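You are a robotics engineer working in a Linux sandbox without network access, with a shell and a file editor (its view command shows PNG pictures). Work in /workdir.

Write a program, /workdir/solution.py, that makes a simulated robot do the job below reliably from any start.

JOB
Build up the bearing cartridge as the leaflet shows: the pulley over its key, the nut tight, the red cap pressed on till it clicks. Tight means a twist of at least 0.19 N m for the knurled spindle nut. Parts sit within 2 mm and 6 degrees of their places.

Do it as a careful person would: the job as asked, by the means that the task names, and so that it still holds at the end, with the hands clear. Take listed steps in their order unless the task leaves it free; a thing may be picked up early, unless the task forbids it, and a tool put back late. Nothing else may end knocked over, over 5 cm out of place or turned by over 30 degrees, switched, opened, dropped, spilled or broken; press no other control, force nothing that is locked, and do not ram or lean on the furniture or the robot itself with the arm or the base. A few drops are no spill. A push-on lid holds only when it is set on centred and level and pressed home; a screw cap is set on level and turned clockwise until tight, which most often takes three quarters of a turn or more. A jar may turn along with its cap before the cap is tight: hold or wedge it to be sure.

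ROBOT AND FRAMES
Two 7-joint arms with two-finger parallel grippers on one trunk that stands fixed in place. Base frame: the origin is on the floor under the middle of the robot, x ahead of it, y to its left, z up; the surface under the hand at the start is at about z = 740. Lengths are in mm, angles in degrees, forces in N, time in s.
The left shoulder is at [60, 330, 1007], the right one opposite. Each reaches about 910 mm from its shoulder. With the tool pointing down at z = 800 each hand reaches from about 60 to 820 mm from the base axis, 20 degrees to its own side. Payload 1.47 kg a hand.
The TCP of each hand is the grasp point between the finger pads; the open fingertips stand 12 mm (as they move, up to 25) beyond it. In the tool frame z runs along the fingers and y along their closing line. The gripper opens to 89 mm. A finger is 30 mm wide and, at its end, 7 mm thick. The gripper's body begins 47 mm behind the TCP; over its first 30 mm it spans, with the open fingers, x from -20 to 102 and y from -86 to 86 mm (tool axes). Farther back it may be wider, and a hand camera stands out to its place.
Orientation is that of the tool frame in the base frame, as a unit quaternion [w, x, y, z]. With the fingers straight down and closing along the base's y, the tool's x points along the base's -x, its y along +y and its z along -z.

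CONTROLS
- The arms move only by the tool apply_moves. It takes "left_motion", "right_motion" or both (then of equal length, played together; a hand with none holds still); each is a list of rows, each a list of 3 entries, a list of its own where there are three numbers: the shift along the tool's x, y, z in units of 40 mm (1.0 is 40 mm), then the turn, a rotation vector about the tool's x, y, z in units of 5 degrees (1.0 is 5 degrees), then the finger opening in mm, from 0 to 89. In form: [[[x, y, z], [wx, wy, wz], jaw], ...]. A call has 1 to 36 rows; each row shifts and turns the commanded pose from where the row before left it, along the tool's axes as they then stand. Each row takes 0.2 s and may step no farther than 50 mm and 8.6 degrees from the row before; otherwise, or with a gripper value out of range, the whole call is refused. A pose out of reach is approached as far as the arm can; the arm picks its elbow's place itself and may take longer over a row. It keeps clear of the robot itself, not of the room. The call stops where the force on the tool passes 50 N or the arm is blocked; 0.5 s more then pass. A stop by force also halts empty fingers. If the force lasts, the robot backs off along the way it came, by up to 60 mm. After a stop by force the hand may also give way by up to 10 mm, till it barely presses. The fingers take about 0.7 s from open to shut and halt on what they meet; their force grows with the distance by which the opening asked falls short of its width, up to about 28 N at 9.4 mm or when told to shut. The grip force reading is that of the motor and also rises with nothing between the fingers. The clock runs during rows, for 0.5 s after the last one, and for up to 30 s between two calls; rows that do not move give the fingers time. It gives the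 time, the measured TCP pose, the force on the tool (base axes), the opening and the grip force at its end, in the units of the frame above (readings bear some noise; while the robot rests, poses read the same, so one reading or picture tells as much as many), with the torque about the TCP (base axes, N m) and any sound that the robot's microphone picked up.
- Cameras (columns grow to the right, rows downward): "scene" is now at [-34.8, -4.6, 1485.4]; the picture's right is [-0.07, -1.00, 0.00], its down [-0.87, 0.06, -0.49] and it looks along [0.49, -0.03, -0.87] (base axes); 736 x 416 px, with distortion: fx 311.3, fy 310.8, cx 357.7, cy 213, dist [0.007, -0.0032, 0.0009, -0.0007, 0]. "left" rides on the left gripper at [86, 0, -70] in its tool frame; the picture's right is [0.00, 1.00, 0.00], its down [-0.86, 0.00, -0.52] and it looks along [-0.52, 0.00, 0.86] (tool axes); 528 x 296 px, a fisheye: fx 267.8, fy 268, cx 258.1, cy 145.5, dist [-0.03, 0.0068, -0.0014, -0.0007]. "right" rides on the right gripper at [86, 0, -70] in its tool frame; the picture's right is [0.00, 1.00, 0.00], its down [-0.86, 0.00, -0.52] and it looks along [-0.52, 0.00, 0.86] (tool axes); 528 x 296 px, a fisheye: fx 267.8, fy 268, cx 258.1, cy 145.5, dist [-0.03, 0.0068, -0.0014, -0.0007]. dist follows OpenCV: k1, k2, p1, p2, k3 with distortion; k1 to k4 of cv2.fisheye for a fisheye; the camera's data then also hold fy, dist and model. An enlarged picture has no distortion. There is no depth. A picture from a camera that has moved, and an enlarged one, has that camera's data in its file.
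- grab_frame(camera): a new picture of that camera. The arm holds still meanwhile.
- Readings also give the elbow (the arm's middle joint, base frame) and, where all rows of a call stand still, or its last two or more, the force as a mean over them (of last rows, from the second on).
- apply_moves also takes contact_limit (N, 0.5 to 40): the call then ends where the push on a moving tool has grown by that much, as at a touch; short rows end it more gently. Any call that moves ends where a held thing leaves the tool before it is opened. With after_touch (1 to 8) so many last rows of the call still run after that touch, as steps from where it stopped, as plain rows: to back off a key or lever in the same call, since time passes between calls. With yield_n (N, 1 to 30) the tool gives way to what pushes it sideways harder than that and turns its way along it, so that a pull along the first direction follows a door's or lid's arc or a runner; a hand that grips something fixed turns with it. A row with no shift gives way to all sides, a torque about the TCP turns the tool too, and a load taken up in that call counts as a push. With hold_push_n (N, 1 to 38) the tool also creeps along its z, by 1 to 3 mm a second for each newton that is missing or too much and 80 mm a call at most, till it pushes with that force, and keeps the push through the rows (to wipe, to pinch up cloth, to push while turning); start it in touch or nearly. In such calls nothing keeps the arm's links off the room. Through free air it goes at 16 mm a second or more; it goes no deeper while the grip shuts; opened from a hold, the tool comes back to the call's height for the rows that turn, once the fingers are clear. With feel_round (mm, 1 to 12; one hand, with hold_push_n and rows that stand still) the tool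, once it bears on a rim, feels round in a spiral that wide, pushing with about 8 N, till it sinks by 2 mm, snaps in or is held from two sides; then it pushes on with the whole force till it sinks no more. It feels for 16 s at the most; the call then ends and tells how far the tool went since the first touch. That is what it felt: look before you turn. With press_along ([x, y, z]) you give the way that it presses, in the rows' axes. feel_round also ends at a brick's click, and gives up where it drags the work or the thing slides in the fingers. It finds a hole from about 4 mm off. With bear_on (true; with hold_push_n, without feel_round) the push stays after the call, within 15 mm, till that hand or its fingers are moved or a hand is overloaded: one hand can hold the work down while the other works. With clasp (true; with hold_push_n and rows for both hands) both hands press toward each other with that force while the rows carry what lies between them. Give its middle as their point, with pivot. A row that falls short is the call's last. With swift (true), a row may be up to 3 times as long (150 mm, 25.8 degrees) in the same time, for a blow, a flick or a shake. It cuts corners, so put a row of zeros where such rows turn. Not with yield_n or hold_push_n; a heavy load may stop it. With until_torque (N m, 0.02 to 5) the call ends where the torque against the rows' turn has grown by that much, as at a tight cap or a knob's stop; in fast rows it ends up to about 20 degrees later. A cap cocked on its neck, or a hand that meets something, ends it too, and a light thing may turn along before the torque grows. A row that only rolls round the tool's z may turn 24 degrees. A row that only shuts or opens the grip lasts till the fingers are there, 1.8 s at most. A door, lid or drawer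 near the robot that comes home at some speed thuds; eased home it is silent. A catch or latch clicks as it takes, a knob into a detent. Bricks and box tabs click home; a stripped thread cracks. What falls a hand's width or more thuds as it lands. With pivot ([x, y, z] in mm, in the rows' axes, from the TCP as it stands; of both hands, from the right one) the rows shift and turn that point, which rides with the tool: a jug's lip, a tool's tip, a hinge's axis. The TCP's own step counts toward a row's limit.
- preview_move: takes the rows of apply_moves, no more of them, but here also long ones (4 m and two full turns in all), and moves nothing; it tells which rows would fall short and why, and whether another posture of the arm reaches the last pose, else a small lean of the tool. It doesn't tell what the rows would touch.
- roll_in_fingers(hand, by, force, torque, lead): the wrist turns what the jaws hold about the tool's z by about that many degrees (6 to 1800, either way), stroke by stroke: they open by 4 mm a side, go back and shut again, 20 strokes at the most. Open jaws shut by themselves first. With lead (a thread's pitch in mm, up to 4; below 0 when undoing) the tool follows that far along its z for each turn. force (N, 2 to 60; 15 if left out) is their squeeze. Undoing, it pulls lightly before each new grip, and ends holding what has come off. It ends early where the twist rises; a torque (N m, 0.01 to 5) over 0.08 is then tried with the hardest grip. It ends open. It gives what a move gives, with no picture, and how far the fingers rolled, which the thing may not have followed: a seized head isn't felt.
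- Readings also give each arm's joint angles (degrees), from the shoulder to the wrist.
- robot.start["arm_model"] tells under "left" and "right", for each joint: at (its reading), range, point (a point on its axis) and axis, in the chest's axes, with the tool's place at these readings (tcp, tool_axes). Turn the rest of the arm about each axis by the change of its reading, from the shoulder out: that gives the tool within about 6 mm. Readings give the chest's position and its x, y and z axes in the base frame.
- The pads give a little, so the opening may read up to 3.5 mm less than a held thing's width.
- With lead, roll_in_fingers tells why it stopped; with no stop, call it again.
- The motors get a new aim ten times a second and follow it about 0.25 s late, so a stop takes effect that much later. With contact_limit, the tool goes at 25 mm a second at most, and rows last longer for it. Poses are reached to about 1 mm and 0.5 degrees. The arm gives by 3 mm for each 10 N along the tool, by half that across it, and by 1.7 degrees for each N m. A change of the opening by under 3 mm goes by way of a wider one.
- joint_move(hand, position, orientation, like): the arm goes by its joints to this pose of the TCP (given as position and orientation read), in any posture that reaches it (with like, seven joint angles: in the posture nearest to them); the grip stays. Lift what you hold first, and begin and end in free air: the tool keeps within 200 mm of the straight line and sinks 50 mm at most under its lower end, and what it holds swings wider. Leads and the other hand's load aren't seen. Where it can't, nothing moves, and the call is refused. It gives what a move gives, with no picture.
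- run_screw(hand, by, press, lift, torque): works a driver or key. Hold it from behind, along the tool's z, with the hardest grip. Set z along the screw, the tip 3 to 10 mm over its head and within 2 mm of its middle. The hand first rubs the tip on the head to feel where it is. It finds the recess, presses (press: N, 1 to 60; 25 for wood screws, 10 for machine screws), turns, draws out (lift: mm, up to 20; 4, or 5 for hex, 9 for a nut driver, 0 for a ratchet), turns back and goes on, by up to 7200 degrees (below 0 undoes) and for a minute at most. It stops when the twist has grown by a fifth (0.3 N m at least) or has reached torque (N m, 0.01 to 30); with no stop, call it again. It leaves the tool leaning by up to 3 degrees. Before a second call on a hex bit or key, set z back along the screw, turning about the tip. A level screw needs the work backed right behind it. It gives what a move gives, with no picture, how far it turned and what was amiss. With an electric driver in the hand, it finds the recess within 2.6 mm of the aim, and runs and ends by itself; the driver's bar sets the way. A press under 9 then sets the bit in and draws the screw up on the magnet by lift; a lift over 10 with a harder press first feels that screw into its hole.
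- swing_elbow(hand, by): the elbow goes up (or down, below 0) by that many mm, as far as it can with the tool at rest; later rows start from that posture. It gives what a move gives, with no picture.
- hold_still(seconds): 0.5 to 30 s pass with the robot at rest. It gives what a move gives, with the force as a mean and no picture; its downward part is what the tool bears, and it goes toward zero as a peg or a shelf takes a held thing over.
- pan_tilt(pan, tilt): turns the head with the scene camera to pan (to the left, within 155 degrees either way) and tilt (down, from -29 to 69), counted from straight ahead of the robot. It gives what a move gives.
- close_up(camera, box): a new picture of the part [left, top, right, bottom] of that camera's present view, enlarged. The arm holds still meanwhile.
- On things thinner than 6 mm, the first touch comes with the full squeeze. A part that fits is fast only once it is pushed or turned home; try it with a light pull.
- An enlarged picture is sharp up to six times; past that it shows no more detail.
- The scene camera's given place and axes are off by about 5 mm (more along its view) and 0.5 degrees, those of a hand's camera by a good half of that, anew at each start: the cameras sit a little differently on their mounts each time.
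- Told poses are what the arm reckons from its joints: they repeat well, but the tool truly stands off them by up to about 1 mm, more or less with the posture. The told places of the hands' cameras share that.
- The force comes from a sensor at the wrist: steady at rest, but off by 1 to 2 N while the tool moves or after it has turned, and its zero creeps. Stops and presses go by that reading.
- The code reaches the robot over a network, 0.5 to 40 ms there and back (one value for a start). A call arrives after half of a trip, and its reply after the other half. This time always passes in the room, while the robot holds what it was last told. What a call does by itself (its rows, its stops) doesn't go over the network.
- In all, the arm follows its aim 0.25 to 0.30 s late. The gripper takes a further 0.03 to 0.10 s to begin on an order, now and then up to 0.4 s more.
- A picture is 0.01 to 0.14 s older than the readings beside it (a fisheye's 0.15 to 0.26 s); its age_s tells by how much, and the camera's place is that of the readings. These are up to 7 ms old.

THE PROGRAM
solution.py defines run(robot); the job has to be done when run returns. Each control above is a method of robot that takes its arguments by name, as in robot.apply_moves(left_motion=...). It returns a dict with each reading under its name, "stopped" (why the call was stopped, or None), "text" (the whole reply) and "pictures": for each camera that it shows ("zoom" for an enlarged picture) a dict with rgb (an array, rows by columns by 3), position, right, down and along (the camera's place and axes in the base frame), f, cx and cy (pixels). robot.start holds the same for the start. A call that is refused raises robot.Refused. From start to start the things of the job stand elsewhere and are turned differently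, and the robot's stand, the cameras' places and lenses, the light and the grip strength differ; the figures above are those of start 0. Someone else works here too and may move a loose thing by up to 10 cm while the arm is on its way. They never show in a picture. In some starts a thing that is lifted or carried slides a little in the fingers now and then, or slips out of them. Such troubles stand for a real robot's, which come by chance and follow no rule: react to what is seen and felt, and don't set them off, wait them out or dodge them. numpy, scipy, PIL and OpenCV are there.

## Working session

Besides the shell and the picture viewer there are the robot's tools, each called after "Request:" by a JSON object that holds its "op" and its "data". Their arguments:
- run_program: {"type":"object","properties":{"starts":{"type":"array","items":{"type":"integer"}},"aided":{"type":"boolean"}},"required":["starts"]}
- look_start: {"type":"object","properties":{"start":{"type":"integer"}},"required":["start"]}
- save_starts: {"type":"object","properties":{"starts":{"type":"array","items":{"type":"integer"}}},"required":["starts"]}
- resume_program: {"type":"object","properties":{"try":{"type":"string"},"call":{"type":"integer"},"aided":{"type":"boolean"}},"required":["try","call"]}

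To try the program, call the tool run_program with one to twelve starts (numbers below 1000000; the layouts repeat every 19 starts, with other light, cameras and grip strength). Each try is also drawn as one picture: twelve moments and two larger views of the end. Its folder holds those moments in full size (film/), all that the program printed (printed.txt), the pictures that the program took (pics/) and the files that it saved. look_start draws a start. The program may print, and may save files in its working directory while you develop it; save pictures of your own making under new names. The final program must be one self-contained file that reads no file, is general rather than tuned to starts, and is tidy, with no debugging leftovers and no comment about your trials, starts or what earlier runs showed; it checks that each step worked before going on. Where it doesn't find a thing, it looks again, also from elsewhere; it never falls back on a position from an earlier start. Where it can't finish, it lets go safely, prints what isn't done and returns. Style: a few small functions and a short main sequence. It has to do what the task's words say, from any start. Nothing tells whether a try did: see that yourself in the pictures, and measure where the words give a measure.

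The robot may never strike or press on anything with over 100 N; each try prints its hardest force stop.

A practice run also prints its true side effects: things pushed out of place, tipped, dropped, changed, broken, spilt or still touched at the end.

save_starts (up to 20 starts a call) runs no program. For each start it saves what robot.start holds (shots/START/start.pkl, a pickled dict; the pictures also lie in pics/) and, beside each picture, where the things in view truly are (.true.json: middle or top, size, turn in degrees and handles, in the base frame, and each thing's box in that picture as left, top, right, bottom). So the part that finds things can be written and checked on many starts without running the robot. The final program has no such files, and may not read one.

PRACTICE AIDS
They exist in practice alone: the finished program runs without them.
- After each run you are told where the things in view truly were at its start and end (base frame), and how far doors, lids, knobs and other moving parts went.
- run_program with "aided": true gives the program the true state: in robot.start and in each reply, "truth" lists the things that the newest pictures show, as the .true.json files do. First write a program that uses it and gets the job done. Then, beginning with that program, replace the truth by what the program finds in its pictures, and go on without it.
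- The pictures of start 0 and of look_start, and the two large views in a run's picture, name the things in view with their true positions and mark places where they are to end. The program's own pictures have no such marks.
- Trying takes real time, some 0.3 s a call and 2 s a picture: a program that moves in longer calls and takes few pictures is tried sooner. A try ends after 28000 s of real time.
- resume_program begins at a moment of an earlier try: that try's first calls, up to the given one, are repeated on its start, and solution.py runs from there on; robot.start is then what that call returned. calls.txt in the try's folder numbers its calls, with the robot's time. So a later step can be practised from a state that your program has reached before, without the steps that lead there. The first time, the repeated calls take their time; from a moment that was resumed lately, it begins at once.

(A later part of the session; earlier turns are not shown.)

```bash
cd /workdir/dev && wc -l main.py dbg.py && sed -n 1,330p main.py
```

```text
  980 main.py
   89 dbg.py
 1069 total
"""Builds up the bearing cartridge on its upright spindle.

The scene camera finds the parts, and a hand camera measures each one on the bench and again in
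the fingers. The lower parts are held from the side, so that the hand passes the spindle and
carries them right down to their seats; the upper ones are held from above.
Lengths are in mm and angles in degrees. The place of a part is the middle of its underside.
"""
from collections import Counter, namedtuple
from contextlib import suppress
from itertools import cycle

import cv2
import numpy as np
from scipy.optimize import least_squares, minimize
from scipy.spatial.transform import Rotation

# ---------------------------------------------------------------- the parts

# face: (inner radius, outer radius, height) of a flat band in the part's colour.
# edges: (radius, height) of its further circular edges. grip: (width, height of the fingertips).
Kind = namedtuple("Kind", "name colour radius height face edges grip")
COVER = Kind("bearing cover", "black", 29, 10, (17.3, 28.8, 10), ((16.3, 9),), (58, 1))
BEARING = Kind("ball bearing", "orange", 23.5, 12, (16, 20.4, 12), ((22.7, 12), (13.6, 12), (12.6, 11)), (47, 1))
NARROW = Kind("narrow spacer", "steel", 16, 30, (13.4, 15.5, 30), ((16, 29.5), (12.6, 29.2)), (32, 12))
WIDE = Kind("wide spacer", "steel", 23, 30, (17.5, 22.5, 30), ((23, 29.5), (16.3, 28.8)), (46, 12))
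HOUSING = Kind("spindle housing", "blue", 29, 67, (25.1, 28.8, 67), ((23.6, 65.5),), (58, 45))
RING = Kind("brass ring", "brass", 16, 14, (13.4, 15.5, 14), ((16, 13.5), (12.6, 13.2)), (32, 2))
PULLEY = Kind("toothed pulley", "steel", 27, 18, (10.6, 27, 18), ((9.6, 17),), (52.5, 3.5))
DISC = Kind("encoder disc", "black", 25, 12, (10.5, 14.5, 12), ((20.5, 4), (24.9, 3.7), (9.6, 11.2)), (30, 5.5))
WASHER = Kind("thrust washer", "steel", 17, 8, (9, 16.5, 8), ((17, 7.5), (8.2, 7.2)), (34, 1))
NUT = Kind("spindle nut", "black", 19, 17, (9, 18.3, 17), ((8.2, 16.2),), (38, 4))
CAP = Kind("end cap", "red", 11, 20, (0, 10.2, 20), ((11, 19.2),), (22, 4))
FLANGE = Kind("spindle", "steel", 48, 16, (0, 47.6, 16), (), None)
TIP = Kind("spindle tip", "steel", 6, 176, (0, 4.8, 176), ((6, 174.7),), None)

# The leaflet's order, with the height of each seat over the bench.
STEPS = [(COVER, 16), (BEARING, 26), (BEARING, 38), (NARROW, 50), (WIDE, 50), (BEARING, 80),
         (HOUSING, 26), (RING, 92), (COVER, 93), (PULLEY, 106), (DISC, 124), (WASHER, 136),
         (NUT, 144), (CAP, 164)]

BENCH = 740.0
TRUNK = (-40, 0, 110, 800)        # x, y, radius and height over the bench
UP = np.array([0.0, 0.0, 1.0])
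CARRY = TIP.height + 16           # height of a carried part over the bench
BACKWARD, UPRIGHT, LEANING, SIDEWAYS = -27, 0, 25, 63    # tilts of the hand from the vertical
DEEPEST_UPRIGHT = 100             # below this seat an upright hand's palm meets the spindle's tip


class Trouble(Exception):
    """A step did not go as planned."""


# ---------------------------------------------------------------- pictures

def project(pic, points):
    """Pixels at which a picture shows points of the base frame."""
    rel = np.asarray(points, float) - pic["position"]
    x, y, z = (rel @ pic[axis] for axis in ("right", "down", "along"))
    if pic.get("model") == "fisheye":
        off_axis = np.hypot(x, y) + 1e-9
        angle = np.arctan2(off_axis, z)
        scale = angle * np.polyval([*pic["dist"][::-1], 1], angle ** 2) / off_axis
    else:
        scale = 1 / np.maximum(z, 1)
    return np.stack([pic["f"] * x * scale + pic["cx"], pic["f"] * y * scale + pic["cy"]], -1)


def sample(image, pic, points):
    """An image's values where its picture shows these points."""
    pixels = project(pic, points).astype(np.float32)
    values = cv2.remap(image, pixels.reshape(-1, *pixels.shape[-2:]), None, cv2.INTER_LINEAR,
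                       borderMode=cv2.BORDER_REPLICATE)
    return values.reshape(pixels.shape[:-1] + image.shape[2:])


def tones(pic, blur=0.6):
    """The picture's colours as logarithms, whose differences don't depend on the light."""
    return cv2.GaussianBlur(np.log(pic["rgb"].astype(np.float32) + 20), (0, 0), blur)


def remounted(pic, shift, turn=Rotation.identity()):
    """The picture with its camera shifted and turned."""
    axes = {axis: turn.apply(np.array(pic[axis])) for axis in ("right", "down", "along")}
    return {**pic, **axes, "position": pic["position"] + shift}


def close_up(robot, camera, view, points):
    """An enlarged picture of these points, given the camera's present whole view."""
    pixels, size = project(view, points), np.array(view["rgb"].shape[1::-1])
    low = np.clip(pixels.min(0), 0, size - 20)
    high = np.clip(pixels.max(0), low + 20, size)
    return robot.close_up(camera=camera, box=[int(v) for v in (*low, *high)])["pictures"]["zoom"]


def heading(angle):
    angle = np.radians(angle)
    return np.stack([np.cos(angle), np.sin(angle), np.zeros_like(angle)], -1)


def wrapped(angle):
    return (angle + 180) % 360 - 180


def circle(radius, height, count=60):
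    return radius * heading(np.linspace(0, 360, count, endpoint=False)) + height * UP


def lattice(*axes):
    return np.stack(np.meshgrid(*axes, indexing="ij"), -1).astype(float)


def edges_of(kind):
    inner, outer, height = kind.face
    return [(radius, height) for radius in (inner, outer) if radius] + list(kind.edges)


def contrast(image, pic, one_side, other_side):
    """How well (0 to 1) an edge shows between two rows of points."""
    step = np.linalg.norm(sample(image, pic, one_side) - sample(image, pic, other_side), axis=-1)
    return (step / (step + 0.4)).mean(-1)


def locate(pic, kind, guess, reach, hinge=None):
    """Fits a part's edges to a close picture, within reach (x, y, z) of the guess.

    Gives its place, its lean about the hinge axis (if there is one) and how well it fits.
    """
    pixels_per_mm = pic["f"] / ((guess + kind.height * UP - pic["position"]) @ pic["along"])
    free = np.flatnonzero([*reach, hinge is not None])
    shifts = lattice(*(np.linspace(-r, r, 2 * round(r / 0.7) + 1) for r in reach)).reshape(-1, 1, 3)
    bounds = (np.append(guess, 0) + np.outer([-1, 1], np.append(reach, 9) + 1)).T[free]
    pose = None
    for gap in (0.6, 0.25):
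        image = tones(pic, max(0.7, 0.6 * gap * pixels_per_mm))
        sides = [np.vstack([circle(r + d, h) for r, h in edges_of(kind)]) for d in (-gap, gap)]
        if pose is None:
            best = contrast(image, pic, *(guess + shifts + side for side in sides)).argmax()
            pose = np.append(guess + shifts[best, 0], 0)

        def misfit(values):
            pose[free] = values
            lean = Rotation.from_rotvec(pose[3] * (UP if hinge is None else hinge), degrees=True)
            return -contrast(image, pic, *(pose[:3] + lean.apply(side) for side in sides))

        simplex = pose[free] + gap * np.eye(len(free) + 1, len(free), -1)
        fit = -misfit(minimize(misfit, pose[free], method="Nelder-Mead", bounds=bounds,
                               options={"initial_simplex": simplex, "xatol": 0.01}).x)
    return pose[:3], pose[3], fit


def turned(points, angles):
    """The points turned about the vertical by each of the angles."""
    return points @ Rotation.from_rotvec(np.outer(-angles, UP), degrees=True).as_matrix()


def key_direction(pics, foot, angles):
    """Toward which of the angles the spindle's dark key points; it lies midway between two dark bolts."""
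    key = lattice([10, 12], np.linspace(-2.8, 2.8, 5), np.linspace(110, 121, 6)).reshape(-1, 3)
    bolts = np.vstack([39 * heading(a) + circle(3.4, FLANGE.height, 12) for a in range(30, 360, 60)])
    light = sum(sample(tones(pic), pic, foot + turned(marks, angles)).mean((1, 2))
                for pic in pics for marks in (key, bolts))
    return angles[light.argmin()]


def keyway_direction(pic, place):
    """Where the slot in the pulley's bore points."""
    def outline(grow):
        flanks = lattice(np.linspace(10.3, 12, 5), [-3.2 - grow, 3.2 + grow], PULLEY.height)
        end = lattice(12.5 + grow, np.linspace(-2.7, 2.7, 8), PULLEY.height)
        return place + turned(np.vstack([flanks.reshape(-1, 3), end.reshape(-1, 3)]), angles)

    angles = np.arange(0, 360, 0.5)
    fits = sum(contrast(tones(pic, 1), pic, outline(-gap), outline(gap)) for gap in (0.25, 0.6))
    return angles[fits.argmax()]


def locate_fallen(pic, kind, guess):
    """Fits a part that lies on its side; gives the spot under its middle, its axis and how well it fits."""
    image = tones(pic, 1.5)
    spots = guess + lattice(np.arange(-18, 18.1, 0.9), np.arange(-18, 18.1, 0.9), 0).reshape(-1, 1, 3)
    sight = guess + kind.radius * UP - pic["position"]

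    def outline(direction, grow):
        frame = attitude(direction, 90)
        view = frame.inv().apply(sight)
        rim, half = circle(kind.radius + grow, 0, 32), (kind.height / 2 + grow) * np.sign(view[2]) * UP
        flank = rim[np.argmin(abs(rim @ view))]
        lines = [side * flank + share * half for side in (-1, 1) for share in np.linspace(-1, 1, 12)]
        bore = circle(max(kind.face[0] - 0.6, 0) - grow, 0, 24) - half
        return spots + kind.radius * UP + frame.apply(np.vstack([rim - half, rim[rim @ view < 0] + half, bore, lines]))

    directions = np.arange(0, 180, 5)
    fits = np.array([contrast(image, pic, outline(d, -0.8), outline(d, 0.8)) for d in directions])
    direction, spot = np.unravel_index(fits.argmax(), fits.shape)
    return spots[spot, 0], directions[direction], fits.max()


# ---------------------------------------------------------------- the bench from above

MAP = lattice(np.arange(150, 950), np.arange(-680, 680), BENCH)[:, :, 0]    # one cell per mm


def top_view(pics):
    """Pictures from one viewpoint laid on the map, as tones relative to the wood's."""
    layers, margins = [], []
    for pic in pics:
        pixels = project(pic, MAP)
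        layers.append(sample(tones(pic), pic, MAP))
        margins.append(np.minimum(pixels, pic["rgb"].shape[1::-1] - pixels).min(-1))
    top = np.choose(np.argmax(margins, 0)[..., None], layers)
    shown = top[np.max(margins, 0) > 0][::7]
    warmth = shown[:, 0] - shown[:, 2]
    return top - np.median(shown[warmth >= np.percentile(warmth, 85) - 0.2], 0)


def colour_masks(top):
    red, green, blue = top.transpose(2, 0, 1)
    light, cool = top.mean(-1), blue - red
    return {"steel": (cool > 0.25) & (cool < 1.1) & (light > -0.55),
            "black": (cool > 0.2) & (cool < 1.1) & (light < -0.25),
            "blue": cool > 1.1,
            "brass": (green - blue > 0.2) & (red - green < 0.25),
            "orange": (red - green > 0.15) & (cool < -0.1) & (blue - green < 0.2),
            "red": (red - green > 0.45) & (blue - green > 0.15),
            "wood": (abs(red - green) < 0.12) & (abs(blue - green) < 0.14) & (light > -0.5)}


def at_height(layer, eye, height):
    """A layer of the top view, shrunk so that things of this height lie over their own feet."""
    grow = (eye[2] - BENCH) / (eye[2] - BENCH - height)
    row, column = (eye - MAP[0, 0])[:2] * (1 - grow)
    return cv2.warpAffine(layer.astype(np.float32), np.array([[grow, 0, column], [0, grow, row]]), layer.shape[::-1],
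                          flags=cv2.INTER_LINEAR | cv2.WARP_INVERSE_MAP, borderMode=cv2.BORDER_REPLICATE)


def edge_field(top):
    """Edge directions as the cosine and sine of the doubled angle, fading out for weak edges."""
    across, down = (cv2.Sobel(top, -1, *order, scale=1 / 8) for order in ((1, 0), (0, 1)))
    power = (across ** 2 + down ** 2).sum(-1) + 0.04 ** 2
    return (across ** 2 - down ** 2).sum(-1) / power, (2 * across * down).sum(-1) / power


def likeness(kind, top, masks, field, eye):
    """A map of how much (0 to 1) each place looks like this part, by its colour and its edges."""
    down, across = np.mgrid[-58:59, -58:59]
    radius, angle = np.hypot(across, down), 2 * np.arctan2(down, across)

    def mean(layer, inner, outer, height, weight=1):
        band = (radius >= inner) & (radius <= outer)
        return cv2.filter2D(at_height(layer, eye, height), -1, band * weight / band.sum())

    inner, outer, height = kind.face
    tests = [mean(masks[kind.colour], *kind.face) / 0.7,
             mean(masks["wood"], kind.radius + 5, kind.radius + 9, 0) / 0.4]
    if kind.colour == "steel" and inner:
        blue = top[..., 2]
        tests += [(mean(blue, *kind.face) - mean(blue, r - 1, r + 1, height)) / 0.2 for r in (inner - 3, outer + 3)]
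    rims = [abs(sum(mean(layer, r - 0.8, r + 0.8, h, wave(angle)) for layer, wave in zip(field, (np.cos, np.sin))))
            for r, h in edges_of(kind)[:3]]
    return np.min(tests, 0).clip(0, 1) * np.min(rims, 0)


def find_parts(pics, kinds):
    """Likely places of these kinds of part, as (likeness, kind, place)."""
    top = top_view(pics)
    masks, field = colour_masks(top), edge_field(top)
    found = []
    for kind in kinds:
        score = likeness(kind, top, masks, field, pics[0]["position"])
        peaks = (score > 0.3) & (score == cv2.dilate(score, np.ones((21, 21))))
        found += [(value, kind, place) for value, place in zip(score[peaks], MAP[peaks])]
    return found


def choose_parts(found, wanted, foot):
    """The likeliest finds that don't overlap, no more than wanted of each kind, as (kind, place).

    Clearly seen bearings go first, as their rings look like spacers.
    """
    chosen, room = [], Counter(wanted)
    for score, kind, place in sorted(found, key=lambda find: (find[1] is not BEARING or find[0] < 0.5, -find[0])):
        apart = (np.linalg.norm(place - spot) > 0.8 * (kind.radius + other.radius)
                 for other, spot in chosen + [(FLANGE, foot)])
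        if score > 0.42 and room[kind] > 0 and all(apart):
            chosen.append((kind, place))
            room[kind] -= 1
    return chosen


def find_clutter(pics, parts, foot):
    """Whatever is neither bench, upright part nor spindle: a mask, and columns (x, y, radius, height).

    Tall things are set back as they rise, the way the leaflet leans.
    """
    eye = pics[0]["position"]
    covered = ~colour_masks(top_view(pics))["wood"]
    other = covered.astype(np.uint8)
    known = [(place, kind.radius, kind.height) for kind, place in parts + [(FLANGE, foot)]]
    for place, radius, height in known + [(foot, HOUSING.radius, 136), (foot, NUT.radius, CARRY)]:
        for grow in (eye[2] - BENCH) / (eye[2] - BENCH - np.linspace(0, height, 12)):
            row, column = (eye + grow * (place - eye) - MAP[0, 0])[:2]
            cv2.circle(other, (int(column), int(row)), int(grow * radius + 6), 0, -1)
    busy = cv2.morphologyEx(other, cv2.MORPH_OPEN, np.ones((9, 9), np.uint8))
    front = np.argmax(covered.mean(1) < 0.6) + 10
    busy[:front] = busy[front:front + 80].all(0)
    tall = np.mean([at_height(covered, eye, height) for height in range(0, 200, 10)], 0) > 0.9
    columns = []
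    for mask, setback, height in ((~tall, 0, 85), (tall, 0, 40), (tall, 17, 85), (tall, 35, 150), (tall, 65, 280)):
        cells = cv2.dilate(busy & mask, np.ones((5, 5), np.uint8))[::8, ::8]
        rim = cells > cv2.erode(cells, np.ones((3, 3), np.uint8))
        rim[::3, ::3] |= cells[::3, ::3] > 0
        columns += [(x + setback, y, 4, height) for x, y, _ in MAP[::8, ::8][rim]]
    return other, columns


# ---------------------------------------------------------------- the arms

def attitude(yaw, tilt):
    """The tool's rotation with its camera toward yaw and its fingers swung that way by tilt."""
    return Rotation.from_euler("ZXY", [yaw, 180, tilt], degrees=True)


def fingertip(opening):
    """How far the fingertips stand beyond the TCP."""
    return np.sqrt(55 ** 2 - (opening / 2 - 9) ** 2) - 30


def hold_point(kind, tilt):
    """The place of a gripped part in the tool frame; tilted fingers hold by their lower corners."""
    width, lift = kind.grip
```

```bash
cd /workdir/dev && sed -n 330,680p main.py
```

```text
    width, lift = kind.grip
    corner = np.array([-15.0 * np.sign(tilt), 0, fingertip(width)])
    ahead = {BACKWARD: -3, UPRIGHT: 0, LEANING: 3, SIDEWAYS: -2}[tilt]
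    return corner + attitude(0, tilt).inv().apply([ahead, 0, -lift])


class Arm:
    """One arm. It moves its point: a place in the tool frame, mostly that of the held part."""

    def __init__(self, robot, side):
        self.robot, self.side, self.reply = robot, side, robot.start
        self.shoulder = np.array([60.0, 330 if side == "left" else -330, BENCH])
        self.point, self.yaw, self.tilt, self.opening = np.zeros(3), 0, 0, 89
        self.lens, self.camera_error = robot.start["pictures"][side], np.zeros(6)
        self.foot = None      # of the spindle, as this arm reckons it
        self.origin = None    # the place, yaw and tilt of the last grip
        self.failures = []    # the places, yaws and tilts that it could not reach
        self.parked, self.heard_snap = False, False

    def read(self, name):
        return np.array(self.reply[f"{self.side}_{name}"], float)

    @property
    def rotation(self):
        return Rotation.from_quat(np.roll(self.read("orientation"), -1))

    @property
    def place(self):
        return self.read("position") + self.rotation.apply(self.point)

    def bearing(self, place):
        """The direction of a place from the shoulder."""
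        return np.degrees(np.arctan2(*(place - self.shoulder)[1::-1]))

    @property
    def swing(self):
        """The hand's yaw from the arm's own direction, kept off the wrist's limits."""
        return np.clip(self.yaw - self.bearing(self.place), -140, 140)

    def call(self, control, **options):
        """Uses a control; tells whether it ran to its end."""
        try:
            self.reply = getattr(self.robot, control)(**options)
        except self.robot.Refused as refusal:
            raise Trouble(f"{control} was refused: {refusal}") from refusal
        self.parked = False
        self.heard_snap |= "snap" in self.reply["text"]
        return not self.reply["stopped"]

    def play(self, rows, **options):
        """Plays rows of (shift, turn) in the tool's axes; tells whether they all ran."""
        rows = [[list(np.divide(shift, 40)), list(np.divide(turn, 5)), float(self.opening)] for shift, turn in rows]
        return all(self.call("apply_moves", **{f"{self.side}_motion": rows[first:first + 36]}, **options)
                   for first in range(0, len(rows), 36))

    def rest(self):
        self.play([(np.zeros(3), np.zeros(3))])

    def set_fingers(self, opening):
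        self.opening = opening
        self.rest()

    def move(self, place, yaw=None, tilt=None, speed=150, **options):
        """Takes the point straight to a place; tells whether nothing stopped it."""
        rows, tcp, rotation = [], self.read("position"), self.rotation
        if (attitude(self.yaw, self.tilt) * rotation.inv()).magnitude() > np.radians(2.5):
            true_yaw, _, lean = (rotation * attitude(0, 0)).as_euler("ZXY", degrees=True)
            self.yaw, self.tilt = self.yaw + wrapped(true_yaw - self.yaw), -lean
        start = np.array([*self.place, self.yaw, self.tilt])
        end = np.array([*place, self.yaw if yaw is None else yaw, self.tilt if tilt is None else tilt])
        way = end - start
        count = int(max(np.linalg.norm(way[:3]) / (0.2 * speed), np.linalg.norm(way[3:]) / 5)) + 1
        shares = np.arange(1, count + 1) / count
        if not options:
            shares = (1 - np.cos(np.pi * shares)) / 2
        for pose in start + np.outer(shares, way):
            turned_to = attitude(*pose[3:])
            moved_to = pose[:3] - turned_to.apply(self.point)
            rows.append((rotation.inv().apply(moved_to - tcp), (rotation.inv() * turned_to).as_rotvec(degrees=True)))
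            tcp, rotation = moved_to, turned_to
        self.yaw, self.tilt = end[3:]
        return self.play(rows, **options)

    def fail(self, place, what):
        """Remembers not to go there in this attitude again."""
        self.failures.append((place, self.yaw, self.tilt))
        raise Trouble(f"the {self.side} arm {what}")

    def go(self, place, yaw=None, tilt=None):
        """A move through free air."""
        if not self.move(place, yaw, tilt):
            if "left the tool" in self.reply["stopped"]:
                raise Trouble("the part slipped out of the fingers")
            self.fail(place, "met something")

    def settle(self, place):
        """A move through free air that ends as exactly as the arm can."""
        for _ in range(4):
            self.go(place)
            if np.abs(self.place - place).max() < 0.6:
                return
        if np.abs(self.place - place).max() > 2:
            self.fail(place, "fell short")

    def rise(self):
        if self.place[2] < BENCH + CARRY - 3:
            self.go(over(self.place))

    def travel(self, place, yaw, tilt, height=CARRY):
        """Goes over a place. It crosses the bench near the spindle or in front of it, clear of the leaflet."""
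        self.rise()
        back = self.foot[0] + 110
        if self.place[0] > back:
            self.go(over([back, self.place[1]], self.place[2] - BENCH))
        if place[0] > back:
            self.go(over([back, place[1]]), yaw, tilt)
        self.go(over(place, height), yaw, tilt)

    def come_to_middle(self, swing):
        """Goes upright over the middle of the bench. A hand turned there before it tilts keeps the elbow up."""
        middle = self.shoulder * [7, 0.2, 1]
        self.travel(middle, self.bearing(middle) + swing, UPRIGHT, 280)

    def park(self):
        """Goes to the resting posture, high over the bench and out of the scene camera's way."""
        if self.parked:
            return
        if self.foot is not None:
            with suppress(Trouble):
                self.come_to_middle(self.swing)
        self.call("joint_move", hand=self.side, position=list(self.shoulder + [340, 0, 480]),
                  orientation=[0, 1, 0, 0], like=[0, -20, 0, 100, 0, 100, 0])
        self.point, self.yaw, self.tilt, self.parked = np.zeros(3), 0, 0, True

    def corrected(self, pic, rotation, error):
        turn = Rotation.from_rotvec(rotation.apply(error[3:]), degrees=True)
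        return remounted(pic, rotation.apply(error[:3]), turn)

    def look(self, points):
        """A close picture of these points from the hand's camera."""
        mount = self.rotation.apply([[86, 0, -70], [0, 1, 0], [-0.856, 0, -0.517], [-0.517, 0, 0.856]])
        view = {**self.lens, **dict(zip(("position", "right", "down", "along"), mount))}
        pic = close_up(self.robot, self.side, remounted(view, self.read("position")), points)
        return self.corrected(pic, self.rotation, self.camera_error)


def over(place, height=CARRY):
    return np.array([place[0], place[1], BENCH + height])


def calibrate(arm, guess):
    """Views the spindle from all round, to learn where it stands and how the hand's camera sits."""
    views = []
    for swing, tilt, height in ((-110, 0, 215), (-50, SIDEWAYS, 215), (0, 0, 260), (50, SIDEWAYS, 215), (110, 0, 215)):
        arm.go(over(guess, height), arm.bearing(guess) + swing, tilt)
        arm.rest()
        reach = 8 if views else 28
        pic = arm.look(guess + np.vstack([circle(FLANGE.radius + reach, FLANGE.height), circle(8 + reach, TIP.height)]))
        flange = locate(pic, FLANGE, guess, (reach, reach, 0))[0]
        flange, _, fit = locate(pic, FLANGE, flange, (3, 3, 6))
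        if fit > 0.25:
            guess = guess if views else over(flange, 0)
            views.append((pic, arm.rotation, flange, locate(pic, TIP, flange, (2.5, 2.5, 0))[0]))
    if len(views) < 4:
        raise Trouble("the hand's camera does not make out the spindle")

    def misfits(values):
        error, foot = values[:6], values[6:]
        out = [error[:3] / 15, error[3:], [(foot[2] - BENCH) / 3]]
        for pic, rotation, flange, tip in views:
            true = arm.corrected(pic, rotation, error)
            for seen, top in ((tip, TIP.height * UP), (flange, FLANGE.height * UP)):
                distance = np.linalg.norm(foot + top - true["position"])
                out.append((project(true, foot + top) - project(pic, seen + top)) * distance / pic["f"])
            out.append([(distance - np.linalg.norm(flange + top - pic["position"])) / 2])
        return np.concatenate(out)

    values = least_squares(misfits, np.append(np.zeros(6), guess), loss="soft_l1", f_scale=0.3).x
    arm.camera_error, arm.foot = values[:6], values[6:]
    arm.park()
    return [arm.corrected(pic, rotation, arm.camera_error) for pic, rotation, _, _ in views]


# ---------------------------------------------------------------- the cell

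class Cell:
    """The robot and what it knows of the bench."""

    def __init__(self, robot):
        self.robot = robot
        self.arms = [Arm(robot, "left"), Arm(robot, "right")]
        self.view, self.scene_error = None, np.zeros(3)
        self.foot, self.key = None, None
        self.mounted, self.parts, self.clutter, self.clutter_masks = [], [], [], []

    def park(self):
        for arm in self.arms:
            arm.park()

    def aim_head(self, pan, tilt):
        self.robot.pan_tilt(pan=pan, tilt=tilt)
        self.robot.hold_still(seconds=0.5)
        self.view = self.robot.grab_frame(camera="scene")["pictures"]["scene"]

    def look(self, points):
        return remounted(close_up(self.robot, "scene", self.view, points), self.scene_error)

    def look_at_bench(self):
        return [self.look(lattice(xs, ys, BENCH).reshape(-1, 3))
                for xs in ((470, 950), (150, 490)) for ys in ((-680, 15), (-15, 680))]

    def find_spindle(self):
        self.park()
        for pan, tilt in ((0, 55), (15, 48), (-15, 62)):
            self.aim_head(pan, tilt)
            found = find_parts(self.look_at_bench(), [FLANGE])
            if found:
                break
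        else:
            raise Trouble("the spindle is not to be seen")
        seen = max(found, key=lambda find: find[0])[2]
        pics = [pic for arm in self.arms for pic in calibrate(arm, seen)]
        self.foot = np.mean([arm.foot for arm in self.arms], 0)
        self.key = key_direction(pics, self.foot, np.arange(0, 360, 0.5))
        self.scene_error = self.scene_error + self.foot - seen

    def survey(self, wanted):
        """Finds the wanted parts; the hands look for those that the scene camera misses."""
        pics = self.look_at_bench()
        found = find_parts(pics, set(wanted))
        for arm in self.arms:
            if len(choose_parts(found, wanted, self.foot)) < len(wanted):
                found += find_parts(self.look_from_side(arm), set(wanted))
        self.parts = choose_parts(found, wanted, self.foot)
        mask, self.clutter = find_clutter(pics, self.parts, self.foot)
        self.clutter_masks = self.clutter_masks[:1] + [mask]

    def find_fallen(self, kind):
        """Looks for a part on its side where something new lies; gives the spot and its axis."""
        new = self.clutter_masks[-1] > cv2.dilate(self.clutter_masks[0], np.ones((5, 5), np.uint8))
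        density = cv2.GaussianBlur(new.astype(np.float32), (0, 0), kind.radius / 2)
        seen = MAP[np.unravel_index(density.argmax(), density.shape)]
        sight = seen - self.view["position"]
        guess = over(seen + sight * kind.radius / sight[2], 0)
        spot, axis, fit = locate_fallen(self.look(seen + circle(kind.radius + 40, 0)), kind, guess)
        if density.max() < 0.3 or fit < 0.2:
            raise Trouble(f"no {kind.name} is to be seen")
        self.clutter = [c for c in self.clutter if np.hypot(*(seen[:2] - c[:2])) > kind.radius + kind.height / 2 + 12]
        return spot, axis

    def look_from_side(self, arm):
        """Pictures of the bench on this arm's side and behind the spindle."""
        side = np.sign(arm.shoulder[1])
        arm.go(self.foot + [-70, 170 * side, 330], 0, LEANING)
        arm.rest()
        pics = [arm.look(self.foot + lattice(xs, side * np.array(ys), 0).reshape(-1, 3))
                for xs, ys in (((-250, 280), (150, 500)), ((-250, 280), (-100, 200)), ((30, 280), (-110, 110)))]
        arm.park()
        return pics

    def obstacles(self, but=None, spindle=True):
        """All that stands in the hand's way, as columns (x, y, radius, height)."""
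        columns = self.clutter + [TRUNK] + [(*arm.shoulder[:2], 105, 400) for arm in self.arms]
        columns += [(*place[:2], kind.radius, kind.height) for kind, place in self.parts if place is not but]
        if spindle:
            columns += [(*self.foot[:2], max(kind.radius, 13), seat + kind.height)
                        for kind, seat in [(FLANGE, 0), (TIP, 0)] + self.mounted]
        return np.array(columns)

    def free_spots(self, kind, place):
        """Spots on the bench with room for a part, the nearest to its place first."""
        spots = self.foot + lattice(np.arange(-170, 71, 40), np.arange(-360, 361, 40), 0).reshape(-1, 3)
        obstacles = self.obstacles(place)
        gaps = (np.linalg.norm(spots[:, None, :2] - obstacles[:, :2], axis=-1) - obstacles[:, 2]).min(1)
        return sorted(spots[gaps > kind.radius + 25], key=lambda spot: np.linalg.norm(spot - place))

    def follow_spindle(self, slide):
        """The spindle stands loose on the bench, and may slide a little."""
        if np.linalg.norm(slide) > 1:
            for owner in (self, *self.arms):
                owner.foot = owner.foot + slide

    def find_on_spindle(self, kind, seat):
        """Looks down on the spindle; gives the place of a part on it, at its seat or higher, or None."""
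        arm, other = sorted(self.arms, key=lambda arm: np.linalg.norm(self.foot - arm.shoulder) + 60 * arm.parked)
        other.park()
        arm.travel(arm.foot, arm.bearing(arm.foot) + arm.swing, UPRIGHT, 225)
        arm.set_fingers(89)
        pic = arm.look(arm.foot + np.vstack([circle(FLANGE.radius + 9, FLANGE.height), circle(20, TIP.height)]))
        close = arm.look(arm.foot + np.vstack([circle(kind.radius + 6, seat + kind.height + up) for up in (0, 30)]))
        arm.park()
        foot, _, fit = locate(pic, FLANGE, arm.foot, (8, 8, 0))
        if fit < 0.2:
            self.find_spindle()
            raise Trouble("the spindle was not where it had been")
        self.follow_spindle(foot - arm.foot)
        self.key = key_direction([pic], foot, self.key + np.arange(-20, 20, 0.5))
        span = (TIP.height - seat) / 2
        place = locate(pic, kind, foot + (seat + span - 1) * UP, (0, 0, span))[0]
        place, _, fit = locate(pic, kind, place, (0.7, 0.7, 0))
        return place if fit > 0.27 else None

    def find_axis(self, arm):
        """The spindle's foot as an arm reckons it in its present posture."""
        foot, _, fit = locate(arm.look(arm.foot + circle(20, TIP.height)), TIP, arm.foot, (4, 4, 0))
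        if fit < 0.2:
            arm.fail(arm.foot, "does not see the spindle's tip")
        self.follow_spindle(foot - arm.foot)
        return foot


# ---------------------------------------------------------------- choosing a grip

Grip = namedtuple("Grip", "room arm yaw tilt end_yaw end_tilt")
NO_GRIP = Grip(-np.inf, None, 0, 0, 0, 0)
ENOUGH_ROOM = 6


def hand_spheres(kind):
    """The opened hand and its wrist as spheres (x, y, z, radius) in the tool frame."""
    half, tip = kind.grip[0] / 2 + 7, fingertip(kind.grip[0])
    side = [(x, half + radius - 1, z, radius) for x in (-10, 0, 10)
            for z, radius in ((tip - 4, 5), (tip - 13, 6), (tip - 24, 8), (tip - 38, 11))]
    side += [(0, half + 24, tip - 60, 18), (0, half + 30, tip - 80, 18), (0, 50, -85, 24),
             (0, 30, -65, 21), (0, 22, -95, 32), (0, 14, -125, 40)]
    middle = [(0, 0, -65, 21), (92, 0, -80, 28), (62, 0, -108, 18), (0, 0, -165, 44), (0, 0, -205, 50),
              (0, 0, -250, 75)]
    return np.array(side + [(x, -y, z, radius) for x, y, z, radius in side] + middle)


def room_for_hand(arm, kind, place, yaw, tilt, obstacles):
    """The least gap between the obstacles and a hand, with its forearm, that grips a part at this place."""
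    spheres = hand_spheres(kind)
    centres = place + attitude(yaw, tilt).apply(spheres[:, :3] - hold_point(kind, tilt))
    forearm = centres[-1] + np.outer([0.1, 0.2, 0.3], arm.shoulder + 400 * UP - centres[-1])
    centres, radii = np.vstack([centres, forearm]), np.append(spheres[:, 3], [55] * len(forearm))
    beside = np.linalg.norm(centres[:, None, :2] - obstacles[:, :2], axis=-1) - obstacles[:, 2]
    above = centres[:, 2:] - BENCH - obstacles[:, 3]
    return (np.hypot(beside.clip(0), above.clip(0)).min(1) - radii).min()


def postures(tilt):
    """Ranges of the hand's yaw, from the arm's own direction, within which the wrist turns smoothly."""
    if tilt == SIDEWAYS:
        return [np.arange(42, 101, 6), -np.arange(42, 101, 6)]
    return [np.arange(-155 + tilt, 156 - tilt, 5)]


def rate_yaws(arm, kind, place, tilt, swings, obstacles):
    """Each yaw at which the arm reaches a part there, with the room left, less a little for strain."""
    rated = []
```

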